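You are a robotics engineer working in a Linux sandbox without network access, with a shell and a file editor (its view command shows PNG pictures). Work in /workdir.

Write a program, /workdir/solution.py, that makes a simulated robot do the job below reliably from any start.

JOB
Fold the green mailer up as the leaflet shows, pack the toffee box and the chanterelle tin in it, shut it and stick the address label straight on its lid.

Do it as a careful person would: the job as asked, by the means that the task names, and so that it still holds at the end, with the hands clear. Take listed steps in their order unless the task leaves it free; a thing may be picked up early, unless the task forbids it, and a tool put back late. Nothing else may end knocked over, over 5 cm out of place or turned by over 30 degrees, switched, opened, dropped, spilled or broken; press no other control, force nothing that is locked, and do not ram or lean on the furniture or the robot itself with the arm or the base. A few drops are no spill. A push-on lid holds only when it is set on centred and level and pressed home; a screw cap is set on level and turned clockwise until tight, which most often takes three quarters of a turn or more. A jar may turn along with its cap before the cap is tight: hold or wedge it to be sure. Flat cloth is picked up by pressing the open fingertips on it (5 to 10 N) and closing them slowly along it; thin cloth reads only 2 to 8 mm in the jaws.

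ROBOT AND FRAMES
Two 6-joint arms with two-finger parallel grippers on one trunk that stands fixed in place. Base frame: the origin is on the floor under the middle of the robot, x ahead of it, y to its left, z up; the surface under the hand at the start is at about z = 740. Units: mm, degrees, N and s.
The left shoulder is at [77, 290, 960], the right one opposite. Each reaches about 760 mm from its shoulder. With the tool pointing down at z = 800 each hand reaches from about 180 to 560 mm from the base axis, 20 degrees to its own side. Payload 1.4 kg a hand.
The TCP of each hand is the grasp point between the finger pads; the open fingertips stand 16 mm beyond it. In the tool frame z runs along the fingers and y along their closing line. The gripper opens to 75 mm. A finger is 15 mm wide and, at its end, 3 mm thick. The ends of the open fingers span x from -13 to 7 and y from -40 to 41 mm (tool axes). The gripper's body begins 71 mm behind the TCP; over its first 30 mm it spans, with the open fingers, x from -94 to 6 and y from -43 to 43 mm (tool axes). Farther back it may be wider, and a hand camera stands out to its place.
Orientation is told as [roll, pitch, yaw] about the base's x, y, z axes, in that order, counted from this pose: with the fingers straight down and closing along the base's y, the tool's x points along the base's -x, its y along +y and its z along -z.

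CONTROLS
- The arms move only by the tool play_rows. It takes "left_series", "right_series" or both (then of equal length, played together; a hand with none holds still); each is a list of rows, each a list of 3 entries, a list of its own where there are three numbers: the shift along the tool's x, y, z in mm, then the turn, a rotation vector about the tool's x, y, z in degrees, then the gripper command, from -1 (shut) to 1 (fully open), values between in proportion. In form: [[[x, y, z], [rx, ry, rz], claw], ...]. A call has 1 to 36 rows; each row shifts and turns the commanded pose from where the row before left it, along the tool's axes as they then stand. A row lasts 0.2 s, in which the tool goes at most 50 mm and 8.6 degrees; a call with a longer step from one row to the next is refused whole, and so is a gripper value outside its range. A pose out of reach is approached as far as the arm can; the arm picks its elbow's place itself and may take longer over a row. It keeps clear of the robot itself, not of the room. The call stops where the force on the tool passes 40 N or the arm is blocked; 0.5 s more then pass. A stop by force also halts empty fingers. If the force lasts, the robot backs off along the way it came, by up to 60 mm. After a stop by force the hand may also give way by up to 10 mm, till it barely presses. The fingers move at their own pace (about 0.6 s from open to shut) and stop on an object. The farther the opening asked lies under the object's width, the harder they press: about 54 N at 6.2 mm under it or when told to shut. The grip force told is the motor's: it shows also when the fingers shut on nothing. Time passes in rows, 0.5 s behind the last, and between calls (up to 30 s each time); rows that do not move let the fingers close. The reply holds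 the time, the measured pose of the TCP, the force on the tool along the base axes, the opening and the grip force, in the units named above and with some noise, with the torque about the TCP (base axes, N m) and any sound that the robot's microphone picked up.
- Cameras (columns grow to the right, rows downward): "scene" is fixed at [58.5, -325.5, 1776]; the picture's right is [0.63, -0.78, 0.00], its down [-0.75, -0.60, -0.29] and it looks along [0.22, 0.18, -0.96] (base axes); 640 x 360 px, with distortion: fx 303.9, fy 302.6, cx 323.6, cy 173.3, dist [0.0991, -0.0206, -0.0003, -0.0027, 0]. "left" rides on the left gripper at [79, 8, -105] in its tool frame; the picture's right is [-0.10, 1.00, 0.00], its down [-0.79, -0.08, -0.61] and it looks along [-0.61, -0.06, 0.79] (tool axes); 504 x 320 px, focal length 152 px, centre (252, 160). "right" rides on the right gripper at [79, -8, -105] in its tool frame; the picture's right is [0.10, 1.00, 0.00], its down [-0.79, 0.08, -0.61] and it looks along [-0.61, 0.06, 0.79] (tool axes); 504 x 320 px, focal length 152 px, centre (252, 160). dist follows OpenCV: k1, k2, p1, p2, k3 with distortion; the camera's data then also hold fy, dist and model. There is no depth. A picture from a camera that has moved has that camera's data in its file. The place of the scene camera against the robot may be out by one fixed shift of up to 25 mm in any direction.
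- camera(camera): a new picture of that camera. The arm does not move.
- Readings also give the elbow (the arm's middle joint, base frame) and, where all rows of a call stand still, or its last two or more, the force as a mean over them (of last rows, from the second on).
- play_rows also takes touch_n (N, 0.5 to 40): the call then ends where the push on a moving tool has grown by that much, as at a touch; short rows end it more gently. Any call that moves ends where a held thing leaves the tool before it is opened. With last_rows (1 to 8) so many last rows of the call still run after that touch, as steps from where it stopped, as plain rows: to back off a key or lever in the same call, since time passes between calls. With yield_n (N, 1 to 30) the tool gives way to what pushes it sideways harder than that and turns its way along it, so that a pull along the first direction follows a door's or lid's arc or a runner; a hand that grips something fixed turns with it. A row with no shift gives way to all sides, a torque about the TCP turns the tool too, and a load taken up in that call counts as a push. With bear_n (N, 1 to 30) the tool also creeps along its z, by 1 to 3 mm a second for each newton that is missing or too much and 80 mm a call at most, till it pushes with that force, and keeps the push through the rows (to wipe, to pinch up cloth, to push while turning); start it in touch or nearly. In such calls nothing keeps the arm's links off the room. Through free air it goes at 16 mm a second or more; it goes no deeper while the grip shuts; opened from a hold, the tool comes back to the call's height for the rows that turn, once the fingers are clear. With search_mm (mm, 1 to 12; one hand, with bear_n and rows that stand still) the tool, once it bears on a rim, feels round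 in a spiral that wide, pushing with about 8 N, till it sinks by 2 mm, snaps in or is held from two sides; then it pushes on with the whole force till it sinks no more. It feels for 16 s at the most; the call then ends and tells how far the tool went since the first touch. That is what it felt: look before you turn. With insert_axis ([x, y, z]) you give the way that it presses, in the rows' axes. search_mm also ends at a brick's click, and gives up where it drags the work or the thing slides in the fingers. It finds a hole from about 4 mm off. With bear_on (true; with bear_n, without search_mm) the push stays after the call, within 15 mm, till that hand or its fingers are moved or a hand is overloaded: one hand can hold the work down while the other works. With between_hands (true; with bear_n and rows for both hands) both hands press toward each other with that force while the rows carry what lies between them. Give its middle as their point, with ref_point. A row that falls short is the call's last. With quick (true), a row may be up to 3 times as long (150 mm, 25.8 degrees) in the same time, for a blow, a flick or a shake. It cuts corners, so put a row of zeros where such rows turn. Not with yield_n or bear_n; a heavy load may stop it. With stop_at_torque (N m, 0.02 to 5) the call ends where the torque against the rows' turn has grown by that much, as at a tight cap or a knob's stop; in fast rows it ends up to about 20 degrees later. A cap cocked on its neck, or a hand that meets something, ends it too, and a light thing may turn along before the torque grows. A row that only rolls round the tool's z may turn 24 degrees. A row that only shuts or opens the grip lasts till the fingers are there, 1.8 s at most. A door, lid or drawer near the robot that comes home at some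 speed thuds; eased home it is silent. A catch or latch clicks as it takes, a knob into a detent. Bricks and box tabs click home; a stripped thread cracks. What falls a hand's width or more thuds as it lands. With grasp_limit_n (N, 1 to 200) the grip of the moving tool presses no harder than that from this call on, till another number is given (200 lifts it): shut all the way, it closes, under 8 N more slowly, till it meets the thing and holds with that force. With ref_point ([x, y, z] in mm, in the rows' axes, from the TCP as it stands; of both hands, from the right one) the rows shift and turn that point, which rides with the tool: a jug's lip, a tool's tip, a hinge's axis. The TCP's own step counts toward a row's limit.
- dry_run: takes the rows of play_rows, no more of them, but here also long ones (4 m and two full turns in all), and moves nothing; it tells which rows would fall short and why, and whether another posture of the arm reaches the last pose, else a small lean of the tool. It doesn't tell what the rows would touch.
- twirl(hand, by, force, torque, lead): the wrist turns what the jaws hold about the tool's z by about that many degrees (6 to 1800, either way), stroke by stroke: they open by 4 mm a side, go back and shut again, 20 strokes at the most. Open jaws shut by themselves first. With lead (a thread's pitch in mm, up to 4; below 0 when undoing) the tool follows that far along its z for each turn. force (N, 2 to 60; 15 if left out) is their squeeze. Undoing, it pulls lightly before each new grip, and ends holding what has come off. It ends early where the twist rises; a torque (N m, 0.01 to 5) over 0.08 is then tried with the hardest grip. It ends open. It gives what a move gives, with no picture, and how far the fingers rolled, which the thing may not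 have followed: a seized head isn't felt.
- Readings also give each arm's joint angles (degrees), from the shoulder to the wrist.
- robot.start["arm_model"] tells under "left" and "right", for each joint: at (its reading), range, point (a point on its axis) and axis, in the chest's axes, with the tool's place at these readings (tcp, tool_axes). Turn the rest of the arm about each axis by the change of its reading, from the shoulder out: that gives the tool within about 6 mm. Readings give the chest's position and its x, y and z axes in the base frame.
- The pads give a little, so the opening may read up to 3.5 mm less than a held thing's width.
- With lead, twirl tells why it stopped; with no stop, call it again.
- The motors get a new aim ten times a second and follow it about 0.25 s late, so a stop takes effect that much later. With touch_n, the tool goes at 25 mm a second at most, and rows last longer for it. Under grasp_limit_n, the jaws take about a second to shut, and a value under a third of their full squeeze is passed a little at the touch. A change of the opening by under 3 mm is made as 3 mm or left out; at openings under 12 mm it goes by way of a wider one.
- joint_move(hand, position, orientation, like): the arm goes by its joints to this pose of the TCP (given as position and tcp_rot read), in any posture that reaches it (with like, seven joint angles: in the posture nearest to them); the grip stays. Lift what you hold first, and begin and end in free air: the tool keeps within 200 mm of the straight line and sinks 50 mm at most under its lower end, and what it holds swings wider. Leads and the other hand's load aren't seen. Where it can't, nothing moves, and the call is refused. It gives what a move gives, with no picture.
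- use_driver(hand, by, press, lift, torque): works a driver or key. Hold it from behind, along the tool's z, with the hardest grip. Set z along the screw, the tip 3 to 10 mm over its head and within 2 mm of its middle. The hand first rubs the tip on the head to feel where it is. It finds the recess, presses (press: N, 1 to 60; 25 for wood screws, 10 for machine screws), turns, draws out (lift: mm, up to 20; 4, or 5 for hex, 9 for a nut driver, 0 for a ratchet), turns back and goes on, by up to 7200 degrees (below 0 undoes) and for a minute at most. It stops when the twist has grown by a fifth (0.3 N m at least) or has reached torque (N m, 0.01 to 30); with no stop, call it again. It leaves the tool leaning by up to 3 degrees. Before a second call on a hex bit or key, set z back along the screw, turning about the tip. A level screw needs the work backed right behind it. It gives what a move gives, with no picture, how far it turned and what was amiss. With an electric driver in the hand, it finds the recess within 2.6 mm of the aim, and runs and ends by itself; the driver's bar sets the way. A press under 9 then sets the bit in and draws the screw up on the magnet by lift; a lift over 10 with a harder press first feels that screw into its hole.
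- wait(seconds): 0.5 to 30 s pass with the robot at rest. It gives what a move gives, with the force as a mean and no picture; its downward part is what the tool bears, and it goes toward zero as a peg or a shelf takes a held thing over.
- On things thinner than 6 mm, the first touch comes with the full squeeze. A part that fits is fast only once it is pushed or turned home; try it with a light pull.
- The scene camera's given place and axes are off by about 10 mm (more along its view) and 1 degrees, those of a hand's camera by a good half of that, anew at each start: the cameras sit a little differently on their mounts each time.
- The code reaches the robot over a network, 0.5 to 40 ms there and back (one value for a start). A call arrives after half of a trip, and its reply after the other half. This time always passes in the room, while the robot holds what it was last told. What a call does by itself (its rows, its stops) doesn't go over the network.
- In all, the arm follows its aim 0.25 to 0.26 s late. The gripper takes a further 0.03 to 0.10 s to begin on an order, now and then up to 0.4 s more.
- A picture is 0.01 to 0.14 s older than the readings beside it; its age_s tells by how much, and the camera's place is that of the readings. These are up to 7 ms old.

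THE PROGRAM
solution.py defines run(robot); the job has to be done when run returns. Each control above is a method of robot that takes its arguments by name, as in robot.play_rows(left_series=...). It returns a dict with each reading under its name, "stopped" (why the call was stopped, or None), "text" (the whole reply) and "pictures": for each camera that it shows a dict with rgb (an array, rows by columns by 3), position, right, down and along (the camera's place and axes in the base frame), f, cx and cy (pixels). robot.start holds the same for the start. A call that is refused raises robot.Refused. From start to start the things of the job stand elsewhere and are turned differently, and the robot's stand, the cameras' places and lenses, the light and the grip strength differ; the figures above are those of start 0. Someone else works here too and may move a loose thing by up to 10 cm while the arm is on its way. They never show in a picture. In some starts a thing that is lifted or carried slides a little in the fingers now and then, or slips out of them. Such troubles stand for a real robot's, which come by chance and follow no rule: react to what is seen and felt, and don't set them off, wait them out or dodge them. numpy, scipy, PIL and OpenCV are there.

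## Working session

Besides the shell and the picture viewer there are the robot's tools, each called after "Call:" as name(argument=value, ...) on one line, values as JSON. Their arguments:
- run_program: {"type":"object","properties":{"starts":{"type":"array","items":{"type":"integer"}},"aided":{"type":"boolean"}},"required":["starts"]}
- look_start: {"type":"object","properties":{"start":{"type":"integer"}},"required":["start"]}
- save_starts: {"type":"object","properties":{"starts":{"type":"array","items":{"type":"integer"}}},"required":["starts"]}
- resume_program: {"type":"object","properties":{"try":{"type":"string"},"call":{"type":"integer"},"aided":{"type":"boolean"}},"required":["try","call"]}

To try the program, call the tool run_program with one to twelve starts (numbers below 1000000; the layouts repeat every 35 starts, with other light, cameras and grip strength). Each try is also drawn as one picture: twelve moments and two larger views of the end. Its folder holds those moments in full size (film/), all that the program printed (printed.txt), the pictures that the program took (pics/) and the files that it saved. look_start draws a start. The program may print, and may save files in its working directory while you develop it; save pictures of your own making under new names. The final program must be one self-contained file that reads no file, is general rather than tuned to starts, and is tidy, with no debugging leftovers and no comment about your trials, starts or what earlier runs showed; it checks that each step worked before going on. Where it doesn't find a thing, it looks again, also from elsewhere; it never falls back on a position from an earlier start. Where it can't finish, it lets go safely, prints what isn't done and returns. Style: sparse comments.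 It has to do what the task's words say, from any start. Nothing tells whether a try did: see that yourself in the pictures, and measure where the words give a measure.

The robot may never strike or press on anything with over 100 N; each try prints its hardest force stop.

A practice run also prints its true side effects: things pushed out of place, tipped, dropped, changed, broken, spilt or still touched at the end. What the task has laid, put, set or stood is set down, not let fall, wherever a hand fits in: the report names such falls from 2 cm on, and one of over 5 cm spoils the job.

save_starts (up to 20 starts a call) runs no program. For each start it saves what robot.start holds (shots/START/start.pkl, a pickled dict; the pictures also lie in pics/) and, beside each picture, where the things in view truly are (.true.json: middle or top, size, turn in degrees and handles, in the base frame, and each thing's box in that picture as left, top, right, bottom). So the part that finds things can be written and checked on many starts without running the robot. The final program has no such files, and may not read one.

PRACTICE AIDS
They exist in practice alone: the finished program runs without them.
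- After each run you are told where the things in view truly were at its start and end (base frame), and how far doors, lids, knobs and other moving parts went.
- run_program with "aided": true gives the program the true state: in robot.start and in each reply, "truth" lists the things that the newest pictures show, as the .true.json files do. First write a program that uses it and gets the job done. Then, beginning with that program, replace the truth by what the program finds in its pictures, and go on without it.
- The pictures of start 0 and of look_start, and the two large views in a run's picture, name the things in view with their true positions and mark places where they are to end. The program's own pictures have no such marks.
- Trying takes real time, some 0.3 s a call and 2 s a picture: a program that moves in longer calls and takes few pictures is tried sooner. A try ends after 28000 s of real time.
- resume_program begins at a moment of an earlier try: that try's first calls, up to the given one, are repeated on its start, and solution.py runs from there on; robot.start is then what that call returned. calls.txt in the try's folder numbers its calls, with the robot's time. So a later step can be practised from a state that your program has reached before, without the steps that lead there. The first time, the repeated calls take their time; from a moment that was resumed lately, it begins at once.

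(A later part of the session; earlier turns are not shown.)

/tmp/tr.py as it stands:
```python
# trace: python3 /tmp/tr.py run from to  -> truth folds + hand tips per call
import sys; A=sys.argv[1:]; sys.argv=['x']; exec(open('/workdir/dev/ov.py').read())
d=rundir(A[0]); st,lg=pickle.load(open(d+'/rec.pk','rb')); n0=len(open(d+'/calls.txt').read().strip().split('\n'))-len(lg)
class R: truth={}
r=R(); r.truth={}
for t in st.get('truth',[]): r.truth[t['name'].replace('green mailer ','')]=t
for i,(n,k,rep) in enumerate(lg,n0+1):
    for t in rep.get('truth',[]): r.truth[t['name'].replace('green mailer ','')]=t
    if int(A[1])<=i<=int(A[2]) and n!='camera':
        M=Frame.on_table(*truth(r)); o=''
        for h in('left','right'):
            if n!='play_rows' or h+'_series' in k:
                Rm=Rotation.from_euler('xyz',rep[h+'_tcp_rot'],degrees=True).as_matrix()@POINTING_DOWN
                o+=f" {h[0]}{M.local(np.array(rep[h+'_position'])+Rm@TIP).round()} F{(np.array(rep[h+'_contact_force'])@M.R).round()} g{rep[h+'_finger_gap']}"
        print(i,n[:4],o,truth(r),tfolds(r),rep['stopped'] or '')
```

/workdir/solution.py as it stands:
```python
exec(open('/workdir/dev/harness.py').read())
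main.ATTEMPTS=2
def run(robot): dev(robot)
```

```bash
cd /workdir; f() { python3 /tmp/tr.py $1 $2 $3 | sed -E 's/ (li-[0-9]+|tu[0-9]+|rfe[0-9]+|rbe[0-9]+|ro[0-9]+)//g' | cut -c1-190; }; f 081_start21 150 167; f 081_start4 135 152; f 081_start33 131 148; grep -h heard runs/081_start33/log.txt
```

```text
151 play  l[ 41.  85. 115.] F[-1.  0.  0.] g44.6 [397. 116. -10.] fr89 ba77 lfe79 lbe77 
153 play  l[17. 81. 52.] F[-2. -0. 11.] g1.9 [397. 116. -10.] fr89 ba92 lfe78 lbe90 
154 wait  l[17. 81. 53.] F[1. 0. 4.] g1.9 r[-68. -36.  43.] F[1. 1. 9.] g2.2 [397. 116. -10.] fr89 ba92 lfe78 lbe90 
155 play  l[ 23.  81. 113.] F[ 0.  0. -4.] g29.9 [397. 116. -10.] fr89 ba86 lfe78 lbe77 
156 play  l[ -5. 251.  46.] F[-1. -2.  2.] g0.0 [397. 116. -10.] fr89 ba86 lfe78 lbe77 
158 play  r[-66. -37.  51.] F[ 1.  3. -2.] g2.2 [398. 117. -10.] fr89 ba85 lfe78 lbe77 
159 play  l[ -5. 215.   4.] F[ 3.  5. -2.] g0.0 [398. 116. -10.] fr89 ba85 lfe78 lbe77 
160 play  r[-68. -34.  43.] F[ 0. -3. 13.] g2.2 [395. 111. -10.] fr90 ba84 lfe78 lbe77 lo6 lr3 li2 
161 play  l[-5. 84. 89.] F[-2.  1.  4.] g73.9 [395. 112. -11.] fr89 ba84 lfe90 lbe91 lo90 lr48 li22 
162 play  l[-6. 80. 69.] F[-1.  0.  5.] g73.9 [395. 112. -11.] fr89 ba81 lfe90 lbe93 lo90 lr68 li36 
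163 play  l[-2. 83. 26.] F[-10.  -1.  25.] g8.5 [395. 112. -10.] fr89 ba82 lfe90 lbe90 lo90 lr70 li110 
164 wait  l[-2. 83. 26.] F[-10.  -1.  25.] g8.5 r[-68. -35.  43.] F[-0. -2. 11.] g2.2 [395. 112. -10.] fr89 ba82 lfe90 lbe90 lo90 lr70 li110 
165 play  r[-68. -35.  43.] F[ 0. -2. 11.] g2.2 [395. 112. -10.] fr89 ba82 lfe90 lbe90 lo90 lr70 li110 
166 play  l[-11.  85.  95.] F[-0.  1. -1.] g40.5 [395. 112. -10.] fr90 ba82 lfe86 lbe80 lo50 lr39 li62 
167 play  l[ -1.  83. 105.] F[-0. -0. -1.] g0.0 [390. 117.  -7.] fr90 ba82 lfe85 lbe77 lo39 lr39 li61 
135 play  r[-62. -43.  35.] F[ 1. -3.  8.] g2.2 [419. -39. -11.] fr88 ba75 lfe80 lbe82 
136 play  l[ 36.  78. 117.] F[-6.  3. -0.] g44.8 [419. -39. -11.] fr88 ba75 lfe80 lbe82 
138 play  l[18. 80. 51.] F[ 2. -0.  6.] g2.0 [419. -39. -11.] fr88 ba92 lfe80 lbe90 
139 wait  l[18. 80. 50.] F[ 0. -1.  5.] g2.0 r[-62. -43.  35.] F[-0. -2. 11.] g2.2 [419. -39. -11.] fr88 ba92 lfe80 lbe90 
140 play  l[ 23.  80. 113.] F[ 1. -1. -1.] g30.0 [419. -39. -11.] fr88 ba83 lfe80 lbe82 
141 play  l[  1. 244.  49.] F[-2. -1.  1.] g0.0 [419. -39. -11.] fr88 ba83 lfe80 lbe82 
143 play  r[-60. -46.  40.] F[-2. -1.  3.] g2.2 [419. -39. -11.] fr88 ba83 lfe80 lbe82 
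144 play  l[ -0. 210.   8.] F[-5.  1.  1.] g0.0 [419. -39. -11.] fr88 ba83 lfe80 lbe82 
145 play  r[-62. -44.  35.] F[-0. -4. 12.] g2.2 [418. -40. -11.] fr88 ba82 lfe80 lbe82 lo6 lr3 li3 
146 play  l[-2. 79. 90.] F[-3.  3.  2.] g74.2 [418. -41. -11.] fr88 ba81 lfe90 lbe90 lo90 lr54 li13 
147 play  l[-4. 76. 69.] F[-3.  1.  3.] g74.2 [418. -41. -11.] fr88 ba82 lfe90 lbe90 lo90 lr63 li39 
148 play  l[-3. 79. 25.] F[-2.  1. 15.] g8.4 [418. -40. -11.] fr88 ba82 lfe90 lbe90 lo90 lr66 li113 
149 wait  l[-3. 79. 25.] F[-2.  1. 14.] g8.4 r[-62. -43.  35.] F[-0. -2. 11.] g2.2 [418. -40. -11.] fr88 ba82 lfe90 lbe90 lo90 lr66 li113 
150 play  r[-62. -43.  35.] F[-1. -2. 11.] g2.2 [418. -40. -11.] fr88 ba82 lfe90 lbe90 lo90 lr66 li113 
151 play  l[-12.  80.  94.] F[ 4. -2. -1.] g40.3 [418. -40. -11.] fr88 ba82 lfe85 lbe82 lo51 lr37 li63 
152 play  l[-12.  80. 105.] F[ 1. -1. -2.] g0.0 [418. -40. -11.] fr88 ba81 lfe83 lbe75 lo41 lr37 li63 
131 play  r[-57. -49.  30.] F[ 1. -1.  7.] g2.0 [429. -80.  -1.] fr90 ba78 lfe78 lbe79 
132 play  l[ 45.  87. 111.] F[-7.  5. -1.] g44.9 [429. -80.  -1.] fr90 ba78 lfe78 lbe79 
134 play  l[17. 83. 44.] F[ 2. -2.  3.] g2.0 [429. -80.  -1.] fr90 ba92 lfe78 lbe91 
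135 wait  l[16. 83. 44.] F[ 0. -0.  2.] g2.0 r[-58. -49.  30.] F[ 0. -0.  8.] g2.0 [430. -80.  -1.] fr90 ba92 lfe78 lbe91 
136 play  l[ 22.  84. 105.] F[ 0.  0. -2.] g30.0 [430. -80.  -1.] fr90 ba90 lfe78 lbe79 
137 play  l[ -3. 241.  46.] F[ 3. -1.  1.] g0.0 [430. -80.  -1.] fr90 ba90 lfe78 lbe79 
139 play  r[-57. -50.  36.] F[-3.  0.  3.] g2.0 [434. -81.  -1.] fr90 ba89 lfe78 lbe79 
140 play  l[ -7. 209.   5.] F[-3.  2.  1.] g0.0 [436. -83.  -1.] fr90 ba88 lfe78 lbe79 
141 play  r[-59. -48.  29.] F[ 0. -4. 12.] g2.0 [436. -83.  -1.] fr89 ba88 lfe78 lbe79 lo7 lr4 li4 
142 play  l[-7. 80. 80.] F[-3.  3.  2.] g73.9 [436. -83.  -1.] fr89 ba88 lfe90 lbe90 lo90 lr61 li13 
143 play  l[-9. 80. 63.] F[-1.  2.  3.] g73.9 [436. -83.  -1.] fr89 ba84 lfe89 lbe89 lo88 lr88 li12 
144 play  l[-8. 85. 22.] F[-5.  3. 19.] g8.6 [437. -82.  -1.] fr89 ba84 lfe90 lbe90 lo90 lr78 li102 
145 wait  l[-7. 85. 22.] F[-5.  2. 18.] g8.6 r[-59. -48.  29.] F[-1. -1.  8.] g2.0 [437. -82.  -1.] fr89 ba84 lfe90 lbe90 lo90 lr78 li102 
146 play  r[-59. -48.  29.] F[-1. -1.  8.] g2.0 [437. -82.  -1.] fr89 ba84 lfe90 lbe90 lo90 lr78 li102 
147 play  l[-19.  87.  88.] F[-0.  1. -2.] g39.6 [437. -82.  -1.] fr89 ba84 lfe90 lbe90 lo90 lr78 li101 
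148 play  l[-20.  86. 100.] F[-2.  0. -2.] g0.0 [437. -82.  -1.] fr89 ba84 lfe90 lbe90 lo90 lr80 li99 
  > 148 ['heard: click, click']
  > 163 ['heard: click, click']
```

```bash
cd /workdir; ls; wc -l src/*.py dev/harness.py
```

```text
dev
main.py
pics
runs
shots
solution.py
src
start0
  370 src/a_base.py
  406 src/b_vision.py
  267 src/c_moves.py
  129 src/d_plan.py
  265 src/e_bench.py
  417 src/f_job.py
   75 dev/harness.py
 1929 total
```

```bash
cd /workdir; cat src/a_base.py src/c_moves.py
```

```text
"""Fold the green mailer, pack it, shut it and stick the address label on its lid."""
from collections import namedtuple
from functools import lru_cache

import cv2
import numpy as np
from scipy.ndimage import map_coordinates
from scipy.spatial import ConvexHull, cKDTree
from scipy.spatial.transform import Rotation

TABLE = 740.0
X, Y, Z = np.eye(3)
POINTING_DOWN = np.diag([-1.0, 1.0, -1.0])
TIP = np.array([1.5, 0.0, 16.0])
OPEN = 75.0
JOINT_STIFFNESS = np.array([400, 360, 300, 14, 14, 11.0])  # N m / rad
TILTS = np.array(sorted(range(-30, 55, 5), key=abs))[:, None]
PLATFORM_FRONT, PLATFORM_BOTTOM, PLATFORM_TOP = 162, 785, 850


class Setback(Exception):
    """Something went wrong; the step may be tried again."""


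# ---------------------------------------------------------------- geometry

def vec(*values):
    return np.array(values, float)


def sin(deg):
    return np.sin(np.radians(deg))


def cos(deg):
    return np.cos(np.radians(deg))


def wrap(deg):
    return (deg + 180) % 360 - 180


def norm(v):
    return np.linalg.norm(v, axis=-1)


def turn(axis, deg=None):
    """Rotation about an axis; without an angle the axis is a rotation vector in degrees."""
    length = norm(axis)
    if length < 1e-9:
        return np.eye(3)
    x, y, z = np.asarray(axis) / length
    cross = np.array([[0, -z, y], [z, 0, -x], [-y, x, 0]])
    deg = length if deg is None else deg
    return np.eye(3) + sin(deg) * cross + (1 - cos(deg)) * cross @ cross


def rotvec(R):
    return Rotation.from_matrix(R).as_rotvec(degrees=True)


def grid(*axes):
    return np.stack(np.meshgrid(*axes, indexing="ij"), -1).reshape(-1, len(axes))


def block(xs, ys, zs):
    return grid(xs, ys, zs).astype(float)


def interpolated(keys, spacing=(15, 15, 6)):
    parts = [np.linspace(a, b, int(np.abs((b - a) / spacing).max()) + 2)[1:] for a, b in zip(keys, keys[1:])]
    return np.vstack([keys[0], *parts])


Pose = namedtuple("Pose", "p R gap force")


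def pose(at, pitch=0, lean=0, yaw=0, gap=0, force=(0, 0, 0), finger=0):
    """A fingertip pose, told for the left hand; the right hand takes its mirror image.

    The tip leads away from the robot by pitch and toward the other hand by lean; yaw swings
    the camera outward. With finger = -1 or 1 the place is that of one finger, not the middle.
    """
    axis = vec(np.tan(np.radians(pitch)), -np.tan(np.radians(lean)), -1)
    tilt = turn(np.cross(-Z, axis), np.degrees(np.arccos(1 / norm(axis))))
    R = tilt @ turn(Z, -yaw) @ POINTING_DOWN
    return Pose(vec(*at) - finger * gap / 2 * R[:, 1], R, gap, vec(*force))


def shifted(p, by, **changes):
    return p._replace(p=p.p + by, **changes)


class Frame:
    def __init__(self, origin, R):
        self.origin, self.R = origin, R

    @classmethod
    def on_table(cls, x, y, heading, height=0):
        return cls(vec(x, y, TABLE + height), turn(Z, heading))

    @property
    def heading(self):
        return np.degrees(np.arctan2(self.R[1, 0], self.R[0, 0]))

    @property
    def place(self):
        return vec(*self.origin[:2], self.heading)

    def world(self, points):
        return np.asarray(points, float) @ self.R.T + self.origin

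    def local(self, points):
        return (np.asarray(points, float) - self.origin) @ self.R

    def sub(self, at=(0, 0, 0), axis=Z, deg=0):
        return Frame(self.world(at), self.R @ turn(axis, deg))

    def put(self, poses, side=1):
        m = vec(1, side, 1)
        return [Pose(self.world(p.p * m), self.R @ (p.R * np.outer(m, m)), p.gap, self.R @ (p.force * m))
                for p in poses]


BASE = Frame.on_table(0, 0, 0)


def camera_frame(picture):
    axes = np.array([picture[name] for name in ("right", "down", "along")]).T
    return Frame(vec(*picture["position"]), Rotation.from_matrix(axes).as_matrix())


def gripper_parts(gap):
    """Corners of the gripper's convex parts, in the tool's axes from the fingertip."""
    outline = [(-3.5, 16, 2.5), (-13, 4, 5), (-30, -15, 10), (-52, -41, 19), (-91, -53, 27)]
    parts = [np.vstack([block([x, 7], [s * gap / 2, s * min(gap / 2 + thick, 62)], [z]) for x, z, thick in pair])
             for s in (1, -1) for pair in (outline[:4], outline[3:])]
    parts += [block([-94, 8], [-48, 48], [-62, -90]), block([-73, -13], [-30, 30], [-90, -200]),
              block([0, 80], [-8, 8], [-110, -124]), block([72, 100], [-22, 22], [-100, -128])]
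    return [part - TIP for part in parts]


@lru_cache(maxsize=None)
def gripper_shape(gap):
    """Points on the gripper, and the faces of each of its parts."""
    parts = gripper_parts(gap)
    points = [(part + np.roll(part, shift, 0)) / 2 for part in parts for shift in (0, 1, 4)]
    return np.vstack(points), [ConvexHull(part).equations for part in parts]


def gripper_points(poses):
    return np.vstack([gripper_shape(round(p.gap))[0] @ p.R.T + p.p for p in poses])


def clearance(p, points):
    """How far the gripper keeps from the points, at least."""
    local = (points - p.p) @ p.R
    local = np.vstack([local[norm(local) < 260], 260 * Z])
    return min((local @ faces[:, :3].T + faces[:, 3]).max(1).min() for faces in gripper_shape(round(p.gap))[1])


# -------------------------------------------------------------------- arms

class Arm:
    """Kinematics of one arm, with the joint and camera offsets found by calibration."""

    def __init__(self, start, name):
        self.name, self.side = name, 1 if name == "left" else -1
        model, chest = start["arm_model"][name], np.array(start["chest position"])
        used = [0, 1, 3, 4, 5, 6]
        points, axes = np.array(model["point"])[used] + chest, np.array(model["axis"])[used]
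        tcp, R = np.array(model["tcp"]) + chest, np.array(model["tool_axes"]).T
        wrist = points[5] + axes[5] * ((points[4] - points[5]) @ axes[5])
        self.base = points[0] * (1, 1, 0)
        self.shoulder = vec(norm((points[1] - self.base)[:2]), 0, points[1][2])
        self.links = norm(np.diff([points[1], points[2], points[3], wrist], axis=0))
        self.hand = (tcp - wrist) @ R + TIP
        self.limits = np.tile([-360.0, 360.0], (6, 1))
        now = self.inverse(tcp + R @ TIP, R)[0]
        sense = np.sign((self.forward(now)[3] * axes).sum(1))[:, None]
        span = np.array(model["range"])[used] - np.array(model["at"])[used, None]
        self.limits = np.sort(now[:, None] + sense * span)
        self.offsets, self.mount, self.stand = np.zeros(6), np.zeros(6), Frame(np.zeros(3), np.eye(3))
        self.table = None  # the table's colour in this arm's camera
        self.read(start)
        self.command, self.goal = self.reading, self.now
        tip, R = self.reading
        camera = camera_frame(start["pictures"][name])
        self.seat = Frame((camera.origin - tip) @ R, R.T @ camera.R)

    def forward(self, q):
        """Fingertip, tool axes, joint places and joint axes at these angles."""
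        swing = turn(Z, q[0])
        places = [self.base, self.base + swing @ self.shoulder]
        for length, slope in zip(self.links, np.cumsum(q[1:4])):
            places.append(places[-1] + swing @ vec(sin(slope), 0, cos(slope)) * length)
        wrist = swing @ turn(Y, slope)
        R = wrist @ turn(X, q[4]) @ turn(Z, q[5])
        axes = [Z] + [swing[:, 1]] * 3 + [wrist[:, 0], R[:, 2]]
        return places[-1] + R @ self.hand, R, np.array(places + places[-1:]), np.array(axes)

    def inverse(self, p, R):
        """Joint angles and their least distance from a limit; takes stacks of poses too."""
        w = p - R @ self.hand - self.base
        swing = np.arctan2(w[..., 1], w[..., 0])
        c, s = np.cos(swing)[..., None], np.sin(swing)[..., None]
        ahead, across = c * R[..., 0, :] + s * R[..., 1, :], c * R[..., 1, :] - s * R[..., 0, :]
        slope = np.arctan2(ahead[..., 2], R[..., 2, 2]) % (2 * np.pi)
        a, b, last = self.links
        r = norm(w[..., :2]) - self.shoulder[0] - last * np.sin(slope)
        z = w[..., 2] - self.shoulder[2] - last * np.cos(slope)
        bend = np.arccos(np.clip((r * r + z * z - a * a - b * b) / (2 * a * b), -1, 1))
        upper = np.arctan2(r, z) - np.arctan2(b * np.sin(bend), a + b * np.cos(bend))
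        q = np.degrees(np.stack([swing, upper, bend, slope - upper - bend, -np.arcsin(across[..., 2].clip(-1, 1)),
                                 np.arctan2(across[..., 0], across[..., 1])], -1))
        margin = np.minimum(q - self.limits[:, 0], self.limits[:, 1] - q).min(-1)
        return q, np.minimum(margin, (a + b - np.hypot(r, z)) / 2)

    def solve(self, p, R):
        """Motor angles that truly bring the fingertip to this pose, and their margin."""
        q, margin = self.inverse(self.stand.local(p), self.stand.R.T @ R)
        q = q - self.offsets
        return q, np.minimum(margin, np.minimum(q - self.limits[:, 0], self.limits[:, 1] - q).min(-1))

    def margin(self, poses):
        return self.solve(np.array([p.p for p in poses]), np.array([p.R for p in poses]))[1].min()

    def aim(self, goal):
        """Motor angles for a pose, wound up so that the soft joints push with its force."""
        q = self.solve(goal.p, goal.R)[0]
        tip, _, places, axes = self.forward(q)
        return q + np.degrees(np.cross(axes, (tip - places) / 1000) @ goal.force / JOINT_STIFFNESS)

    def true_pose(self, q):
        tip, R = self.forward(q + self.offsets)[:2]
        return Pose(self.stand.world(tip), self.stand.R @ R, self.gap, np.zeros(3))

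    @property
    def now(self):
        return self.true_pose(self.joints)

    def read(self, reply):
        R = Rotation.from_euler("xyz", reply[self.name + "_tcp_rot"], degrees=True).as_matrix() @ POINTING_DOWN
        self.reading = np.array(reply[self.name + "_position"]) + R @ TIP, R
        self.joints = self.inverse(*self.reading)[0]
        self.gap = reply[self.name + "_finger_gap"]

    def eased(self, poses):
        """The poses, tilted as little as brings them well within reach."""
        out = np.mean([p.p for p in poses], 0) - self.base
        tilts = Rotation.from_rotvec(TILTS * np.cross(out, Z) / norm(out[:2]), degrees=True).as_matrix()
        margins = self.solve(np.array([p.p for p in poses]), tilts[:, None] @ np.array([p.R for p in poses]))[1]
        return [p._replace(R=tilts[np.minimum(margins.min(1), 10).argmax()] @ p.R) for p in poses]

    def sweep(self, poses):
        """The poses that the hand passes on its way, joint by joint, through these."""
        angles, gap = [self.solve(p.p, p.R)[0] for p in poses], max(p.gap for p in poses)
        return [self.true_pose(q)._replace(gap=gap) for q in interpolated(angles, (2.5, 2.5, 3, 6, 6, 8))]

    def hull(self):
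        """Convex parts of the gripper and the arm where they are now."""
        p = self.now
        joints = self.stand.world(self.forward(self.joints + self.offsets)[2][1:5])
        cube = block([-42, 42], [-42, 42], [-42, 42])
        return ([part @ p.R.T + p.p for part in gripper_parts(self.gap)]
                + [np.vstack([a + cube, b + cube]) for a, b in zip(joints, joints[1:])])


class Hands:
    """Plays fingertip poses on both arms and keeps track of what they were last told."""

    def __init__(self, robot):
        self.robot = robot
        self.left, self.right = self.arms = [Arm(robot.start, name) for name in ("left", "right")]
        self.heard = ""

    def update(self, reply):
        for arm in self.arms:
            arm.read(reply)
        self.heard += "".join(line for line in reply.get("text", "").splitlines() if line.startswith("heard"))
        return reply

    def other(self, arm):
        return self.right if arm is self.left else self.left

    def wait(self, seconds):
        self.update(self.robot.wait(seconds=seconds))

    def go(self, arm, poses, step=15, **options):
        return self.play({arm: self.straight(arm, poses, step)}, **options)

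    def go_both(self, paths, step=15):
        return self.play({arm: self.straight(arm, poses, step) for arm, poses in paths.items()})

    def travel(self, paths):
        """Moves through free air, joint by joint, so that the way is always within reach."""
        return self.play({arm: self.by_joints(arm, poses) for arm, poses in paths.items()})

    def grip(self, arm, gap, **options):
        return self.go(arm, [arm.goal._replace(gap=gap)], **options)

    def settle(self, arm, goal):
        """Goes to a pose in free air and takes up what the joints' friction leaves over."""
        self.go(arm, [goal], 8)
        self.go(arm, [shifted(goal, np.clip(goal.p - arm.now.p, -6, 6))], 8)

    @staticmethod
    def between(start, end, step):
        spin = rotvec(start[1].T @ end[1])
        n = int(max(norm(end[0] - start[0]) / step, norm(spin) / 8)) + 1
        return [(start[0] + (end[0] - start[0]) * t, start[1] @ turn(spin * t)) for t in np.arange(1, n + 1) / n]

    def straight(self, arm, poses, step):
        path, last = [], arm.command
        for arm.goal in poses:
            end = arm.forward(arm.aim(arm.goal))[:2]
            path += [(*p, arm.goal.gap) for p in self.between(last, end, step)]
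            last = end
        return path

    def by_joints(self, arm, poses):
        path, last = [], arm.command
        for arm.goal in poses:
            q0, q1 = arm.inverse(*last)[0], arm.aim(arm.goal)
            n = int(np.abs((q1 - q0) * (1.5, 1.5, 1.5, 1, 1, 1)).max() / 7) + 1
            for q in np.linspace(q0, q1, n + 1)[1:]:
                path += [(*p, arm.goal.gap) for p in self.between(last, arm.forward(q)[:2], 46)]
                last = path[-1][:2]
        return path

    @staticmethod
    def rows(arm, path):
        rows, (p0, R0) = [], arm.command
        for p, R, gap in path:
            shift = ((p - R @ TIP) - (p0 - R0 @ TIP)) @ R0
            rows.append([shift.tolist(), rotvec(R0.T @ R).tolist(), float(np.clip(gap / OPEN * 2 - 1, -1, 1))])
            p0, R0 = p, R
        return rows

    def play(self, paths, **options):
        """Plays the paths together; False if a hand was stopped for good or fell short."""
        for _ in range(4):
            n = max(map(len, paths.values()))
            paths = {arm: path + path[-1:] * (n - len(path)) for arm, path in paths.items()}
            for first in range(0, n, 36):
                part = {arm: path[first:first + 36] for arm, path in paths.items()}
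                series = {arm.name + "_series": self.rows(arm, path) for arm, path in part.items()}
                reply = self.update(self.robot.play_rows(**series, **options))
                for arm, path in part.items():
                    arm.command = path[-1][:2]
                short = "short by" in reply["text"]
                if reply["stopped"] or short:
                    break
            else:
                return True
            # After a stop the robot counts further rows from where the hands are.
            for arm in self.arms if reply["stopped"] else part:
                arm.command = arm.reading
            if short or "left the tool" not in reply["stopped"]:
                return False
            done = first + np.argmin(sum(norm([p[0] - arm.reading[0] for p in path]) for arm, path in part.items()))
            paths = {arm: self.between_rows(arm, path[done:]) for arm, path in paths.items()}
            for arm in set(self.arms) - set(paths):
                paths[arm] = self.straight(arm, [arm.goal], 15)
        return False

    def between_rows(self, arm, path):
        return [(*p, path[0][2]) for p in self.between(arm.command, path[0], 15)] + path[1:]


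# --------------------------------------------------------------- the moves
# Told for the left hand, in the mailer's frame unless another is given.

LEFT, RIGHT = 1, -1
LOCAL = Frame(np.zeros(3), np.eye(3))
SIDEWAYS = LOCAL.sub((0, 30, 0), Z, -90)


class Stroke:
    """One piece of handwork: through the air to hover, then enter, work and leave."""

    def __init__(self, side, hover, enter, work=(), leave=(), frame=LOCAL, step=12):
        self.side, self.step = side, step
        self.hover, self.enter, self.work, self.leave = (frame.put(p, side) for p in (hover, enter, work, leave))
        self.poses = self.hover + self.enter + self.work + self.leave


def level(y, z, lean, push=0, down=0, pitch=0):
    return pose((0, y, z), pitch, lean, force=(0, -push, -down))


def behind(hinge, angle, radius, lean, force=0, pitch=0):
    """The finger behind a wall that stands at this angle, pushing it on."""
    return level(hinge + radius * cos(angle) + 4 * sin(angle), radius * sin(angle) - 4 * cos(angle), lean,
                 force * sin(angle), -force * cos(angle), pitch)


def hold_down(side, y, lean):
    return Stroke(side, [level(y, 70, lean)], [level(y, 25, lean)],
                  [level(y, 8, lean), level(y, 3, lean, 0, 5), level(y, 3, lean, 0, 12), level(y, 3, lean, 2, 22)],
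                  [level(y, 3, lean), level(y + 5, 85, lean)], SIDEWAYS, 8)


def nudge(side, hinge, length):
    """Lifts a flat flap by friction on its edge, so that it keeps a gap for a finger."""
    def lifting(angle, push):
        return level(hinge + 2 + length * cos(angle), 2 + length * sin(angle), min(-12, -2 - angle), push)

    edge = hinge + length
    return Stroke(side, [level(edge + 19, 60, -5)],
                  [level(edge + out, z, -12, push, down)
                   for out, z, push, down in ((18, 25, 0, 0), (7, 4, 0, 0), (7, 0, 0, 5), (2, 0, 3, 5), (2, 0, 11, 5))],
                  [lifting(angle, 11) for angle in np.linspace(0, 27, 8)[1:]],
                  [lifting(18, 6.6), lifting(9, 3.3), lifting(4, 0), level(edge + 18, 15, -12)], SIDEWAYS)


FRONT_HOLD, FRONT_NUDGE = hold_down(LEFT, 18, 45), nudge(RIGHT, HALF_DEPTH, WALL)
FRONT_RAISE = Stroke(
    RIGHT, [level(135, 40, 35)], [level(135, 15, 35), level(124.5, 2, 35), level(112.5, 2, 35)],
    [behind(HALF_DEPTH, angle, 52, 35, 4) for angle in (20, 40, 60, 80, 100, 120, 135, 146)],
    [behind(HALF_DEPTH, *spec) for spec in ((120, 52, 35, 2), (95, 52, 35), (70, 55, 35))] + [level(106, 95, 20)],
    SIDEWAYS, 15)
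TUCK_HOLD, TUCK_NUDGE = hold_down(RIGHT, -170, 45), nudge(LEFT, TUCK_HINGE, TUCK)
BACK_HOLD = hold_down(RIGHT, 12, 15)
BACK_RAISE = Stroke(
    LEFT, [level(297, 40, 35)], [level(297, 15, 35), level(286.5, 2, 35), level(270.5, 2, 35)],
    [behind(HALF_DEPTH, *spec) for spec in (
        (15, 210, 35, 1), (30, 205, 45, 1), (45, 200, 60, 1), (60, 185, 63, 1), (72, 130, 63, 2), (78, 80, 58, 3),
        (85, 46, 55, 5), (105, 44, 50, 7), (120, 44, 48, 9), (135, 44, 45, 11), (146, 44, 45, 13),
        (155, 44, 45, 16), (162, 44, 45, 19))],
    [behind(HALF_DEPTH, *spec) for spec in ((140, 46, 45, 6), (120, 48, 48, 3), (95, 48, 52), (70, 48, 58))]
    + [level(147, 35, 55), level(235, 60, 40), level(260, 130, 15)], SIDEWAYS, 15)


def pinch_front(side, lean):
    def at(x, z, gap, down=0):
        return pose((x, 45 + (z - 29) * sin(lean), z), 0, lean, 90, gap, (0, 0, -down))
    return Stroke(side, [at(-62, 95, 36)], [at(-60, 29, 36)], [at(-60, 29, 0), at(-HALF_DEPTH, 29, 0, 8)],
                  [at(-HALF_DEPTH, 29, 36), at(-60, 105, 36)], step=15)


LEFT_PINCH, RIGHT_PINCH = pinch_front(LEFT, 15), pinch_front(RIGHT, 40)


def fold_ear(side, end, angle=0):
    """end: 1 for the back ear, -1 for the front one; angle: how it stands."""
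    def at(angle, force=0, radius=38):
        return pose((end * (HALF_DEPTH - radius * sin(angle - 10)), 90 + radius * cos(angle - 10), 13),
                    np.interp(angle, [45, 120], [15, 30]) if end > 0 else 30, np.interp(angle, [-40, 20], [52, 45]),
                    force=(-end * force * cos(angle), -force * sin(angle), 0))

    first = min(angle, 0) - 22
    outside = at(first - 3, 0, 60)
    return Stroke(side, [pose((outside.p[0], 175, 45), 25, 50)], [outside, at(first)],
                  [at(a, 2) for a in np.linspace(first + 15, 142, 12)],
                  [at(110, 1), at(90, 0, 42), at(70, 0, 52), at(90)._replace(p=vec(0, 150, 50))], step=15)


def level_ear(back):
    """Draws the back wall upright by its left ear, which would else stand in the side wall's way."""
    def at(angle, gap, z=40, down=0):
        return LOCAL.sub((HALF_DEPTH, 0, 0), Y, 90 - angle).put([pose((-36, 91, z), 33, gap=gap, force=(0, 0, -down))])[0]
    return Stroke(LEFT, [at(back, 45, 100)], [at(back, 45), at(back, 0)], [at(92, 0, down=2)],
                  [at(92, 30), at(88, 30, 100)], step=10)


def slip_under(side):
    return Stroke(side, [level(245, 45, 35, pitch=10)], [level(238, 6, 35, pitch=10), level(207, 5, 35, pitch=10)])


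def roll_wall(side):
    """Raises the outer wall and rolls the inner one over it with the open jaws.

    They sink as they shut, so that the finger's friction draws the inner wall down to its slots.
    """
    def rolling(angle, lean, gap):
        return pose((0, 89 - 42 * sin(angle) + 5 * cos(angle), WALL + 42 * cos(angle) + 5 * sin(angle)), 30, lean, 0, gap,
                    (0, -3 * cos(angle), -3 * sin(angle)), finger=-1)

    return Stroke(
        side, [],
        [behind(HALF_WIDTH, angle, 105, lean, force, pitch) for angle, pitch, lean, force in (
            (15, 10, 35, 1), (30, 10, 40, 1), (45, 15, 50, 1), (60, 20, 50, 1), (75, 25, 45, 1), (90, 30, 35, 2))]
        + [rolling(*spec) for spec in ((0, 35, 15), (5, 33, 30), (10, 30, 45), (15, 27, 60), (20, 24, 74), (30, 20, 74),
                                       (45, 15, 74), (60, 10, 74), (75, 5, 74), (90, 0, 74), (100, 0, 74))],
        [pose((0, 89.5, z), 30, gap=gap, force=(0, 0, -2)) for z, gap in (
            (45, 74), (32, 74), (24, 74), (23, 55), (22, 40), (21, 30), (19, 23), (16, 18), (13, 14), (10, 0))],
        [pose((0, 89.5, 12), 30, gap=40), pose((-10, 89.5, 85), 25, gap=40)], step=8)


def press_ridge(side):
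    def at(z, down=0):
        return pose((-10, 89.5, z), 25, force=(0, 0, -down))
    return Stroke(side, [at(90)], [at(LID_HEIGHT)], [at(LID_HEIGHT, 20)], [at(95)], step=5)


SIDE_HOLD = Stroke(LEFT, [pose((-10, 89.5, 90), 30, gap=45)], [pose((0, 89.5, 30), 30, gap=45)],
                   [pose((0, 89.5, 30), 30), pose((0, 89.5, 30), 30, -3, force=(0, 0, -6))],
                   [pose((0, 89.5, 30), 30, gap=45), pose((-10, 89.5, 95), 30, gap=45)], step=15)


def pick_up(tilt, gap):
    """In a frame whose y runs along the thing."""
    def at(z, gap):
        return pose((0, 0, z), 0, tilt, 90, gap)
    return Stroke(LEFT, [at(95, gap)], [at(35, gap), at(8, gap)], [at(8, 0)], [at(110, 0)])


def lay_in(tilt, height, gap):
    def at(x, y, z, gap=0, down=0):
        return pose((x, y, z), 0, tilt, 90, gap, (0, 0, -down))
    return Stroke(LEFT, [at(-10, 220, 110)], [at(-5, 0, 95)], [at(0, 0, height + 20), at(0, 0, height + 8, down=2)],
                  [at(0, 0, height + 8, gap), at(0, 0, 100, gap)])


def lid_frame(angle):
    """z runs up the lid, x out of its top; angle 0 is upright, 90 shut."""
    return LOCAL.sub((HALF_DEPTH, 0, 62.5), Y, -angle)


LID_WORK = 15


def at_lid_side(x, y, z, gap=0, force=(0, 0, 0), finger=0):
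    return pose((x, y, z), 0, 66, 90, gap, force, finger)


def grab_lid(angle):
    """Takes the lid by its side and swings it from this angle to where its flaps are folded."""
    lid = lid_frame(angle)
    swing = zip(np.linspace(angle, LID_WORK, 8), [0] + [2] * 6 + [8])
    return Stroke(RIGHT, lid.put([pose((10, 150, 60), 15, 60, 90, 70)]),
                  lid.put([pose((10, 110, 50), 8, 64, 90, 70), at_lid_side(8, 68, 42, 70), at_lid_side(0, 68, 42, 30),
                           at_lid_side(0, 68, 42)]),
                  [lid_frame(a).put([at_lid_side(0, 68, 42, force=(0, 0, -down))])[0] for a, down in swing],
                  lid_frame(LID_WORK).put([at_lid_side(0, 68, 42, 40), at_lid_side(0, 165, 80, 40)]), step=15)


def curling(angle, radius, force):
    """Inner finger's place across and beyond a lid flap's hinge, its push, and the opening that clears the lid."""
    force *= np.interp(angle, [-10, 15, 100, 130], [0, 1, 1, 0.7])
    return (4 * cos(angle) - radius * sin(angle), radius * cos(angle) + 4 * sin(angle),
            -force * cos(angle), -force * sin(angle), 60 if angle <= 90 else min(60, radius * sin(angle) + 22))


def fold_tuck():
    """The flap is left short of a right angle: its spring against the front wall keeps the lid shut."""
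    def at(angle, radius=40, force=7.5):
        x, z, fx, fz, gap = curling(angle, radius, force)
        return pose((x, 20, LID_DEPTH + z), 5, 12, 90, gap, (fx, 0, fz), finger=-1)

    return Stroke(LEFT, [pose((30, 30, 180), 5, 12, 90, 60, finger=-1)], [at(-30)], [at(angle) for angle in np.linspace(-15, 127, 10)],
                  [at(95, 40, 2), at(70, 40, 0), at(40, 50, 0), pose((0, 60, 180), 5, 12, 90, 60, finger=-1)],
                  lid_frame(LID_WORK), 10)


def fold_wing(side):
    def at(angle, radius, force):
        x, y, fx, fy, gap = curling(angle, radius, force)
        return at_lid_side(x, LID_HALF_WIDTH + y, 43, gap, (fx, fy, 0), finger=-1)

    return Stroke(side, [at_lid_side(40, 165, 70, 50, finger=-1)],
                  [at_lid_side(38, 118, 43, 50, finger=-1)]
                  + [at(angle, np.interp(angle, [70, 130], [38, 28]), 5) for angle in range(-15, 136, 15)],
                  [at_lid_side(-6, 60, 43, 24), at_lid_side(-1.5, 57, 43), at_lid_side(-1.5, 57, 43, force=(0, 0, -8))],
                  [at(150, 25, 0), at(120, 25, 0), at(90, 25, 0), pose((-25, 150, 70), 10, 60, 90, 50, finger=-1)],
                  lid_frame(LID_WORK), 10)


def steer_tuck(lid=52, tuck=75):
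    """A finger at the front wall that stops the box from sliding, then guides the tuck flap inside."""
    def at(*p, force=(0, 0, 0)):
        return Pose(vec(*p), turn(X, -40) @ pose(p, 36, 0, 90).R, 0, vec(*force))

    def on_flap(angle, force):
        flap = lid_frame(lid).sub((0, 0, LID_DEPTH), Y, -angle)
        return at(*flap.world((4, 20, 37)), force=-force * flap.R[:, 0])

    sweep = zip(np.linspace(min(tuck, 90) - 30, 114, 7), (0, 0, 0.5, 1.5, 2.5, 3, 3.5))
    return Stroke(LEFT, [at(-95, 70, 100)], [at(-72, 5, 40), at(-60, 5, 35)],
                  [at(-90, 15, 50), at(-108, 20, 105), at(-100, 20, 135)] + [on_flap(*spec) for spec in sweep],
                  [at(-72, 35, 84), at(-100, 100, 120)], step=10)


def push_lid(angle=0):
    def at(angle, force):
        lid = lid_frame(angle)
        return pose(lid.world((7, 0, np.interp(angle, [20, 55, 75, 85], [85, 65, 65, 85]))), 0, 50, 15, 0, -force * lid.R[:, 0])
    return Stroke(RIGHT, [pose((100, 130, 170), 15, 45)],
                  [at(min(angle, 45) - 18, 0)] + [at(a, 4) for a in (10, 30, 45, 56) if a > min(angle, 45)],
                  [at(62, 5), at(68, 5), at(74, 5)], [at(80, 4), at(85, 4), at(90, 4), at(90, 12)], step=8)


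def peel(pitch, yaw):
    """In the label's frame: the near finger bends the tab up, the jaws take it and draw the label off."""
    def at(x, z, gap):
        return pose((TAB - LABEL_LENGTH / 2 + x, 0, z), pitch, 0, yaw, gap, finger=-np.sign(yaw))
    return Stroke(RIGHT, [at(-42, 70, 60)], [at(-38, -18, 60), at(-18, -18, 60)],
                  [at(-14, -8, 50), at(-10, 0, 35), at(-6, 5, 20), at(-4, 7, 10), at(-3, 7, 0)],
                  [at(-3, 20, 0), at(10, 50, 0), at(35, 85, 0), at(35, 130, 0)], step=5)


LABEL_PLACE = vec(0, -19, LID_HEIGHT)


def lay_label(yaw):
    """The hanging label's far edge sticks first; the hand then sinks toward the front and slips off."""
    R = LOCAL.put([pose((0, 0, 0), 25, 0, yaw)], RIGHT)[0].R
    touch = (LABEL_PLACE + X * LABEL_LENGTH / 2 - R @ (97 * Z)) * (1, -1, 1)

    def at(x, z, gap=0):
        return pose((touch[0] + x, touch[1], LID_HEIGHT + z), 25, 0, yaw, gap)

    high = touch[2] - LID_HEIGHT
    return Stroke(RIGHT, [at(0, high + 30)], [at(0, high + 8), at(0, high - 3)],
                  [at(-10, 75), at(-24, 53), at(-36, 32), at(-44, 17)],
                  [at(-44, 17, 16), at(-58, 11, 16), at(-66, 9, 16), at(-90, 9, 16), at(-110, 70, 16)], step=4)


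def on_lid(x, y, z, down=0):
    return pose((x, y, LID_HEIGHT + z), 0, 55, 90, force=(0, 0, -down))


BOX_HOLD = Stroke(LEFT, [on_lid(35, 130, 70)], [on_lid(35, 62, 12), on_lid(35, 62, -2)], [on_lid(35, 62, -2, 12)],
                  [on_lid(35, 62, -2), on_lid(35, 70, 40)], step=8)


def wipe(across):
    y = LABEL_PLACE[1] + across
    return Stroke(LEFT, [on_lid(45, y, 30)], [on_lid(45, y, 5), on_lid(45, y, 0, 6)], [on_lid(-50, y, 0, 6)],
                  [on_lid(-50, y, 30)], step=10)


def beside_box(out, z, push=0):
    return pose((0, HALF_WIDTH + 3 + out, z), 0, 20, force=(0, -push, 0))
```

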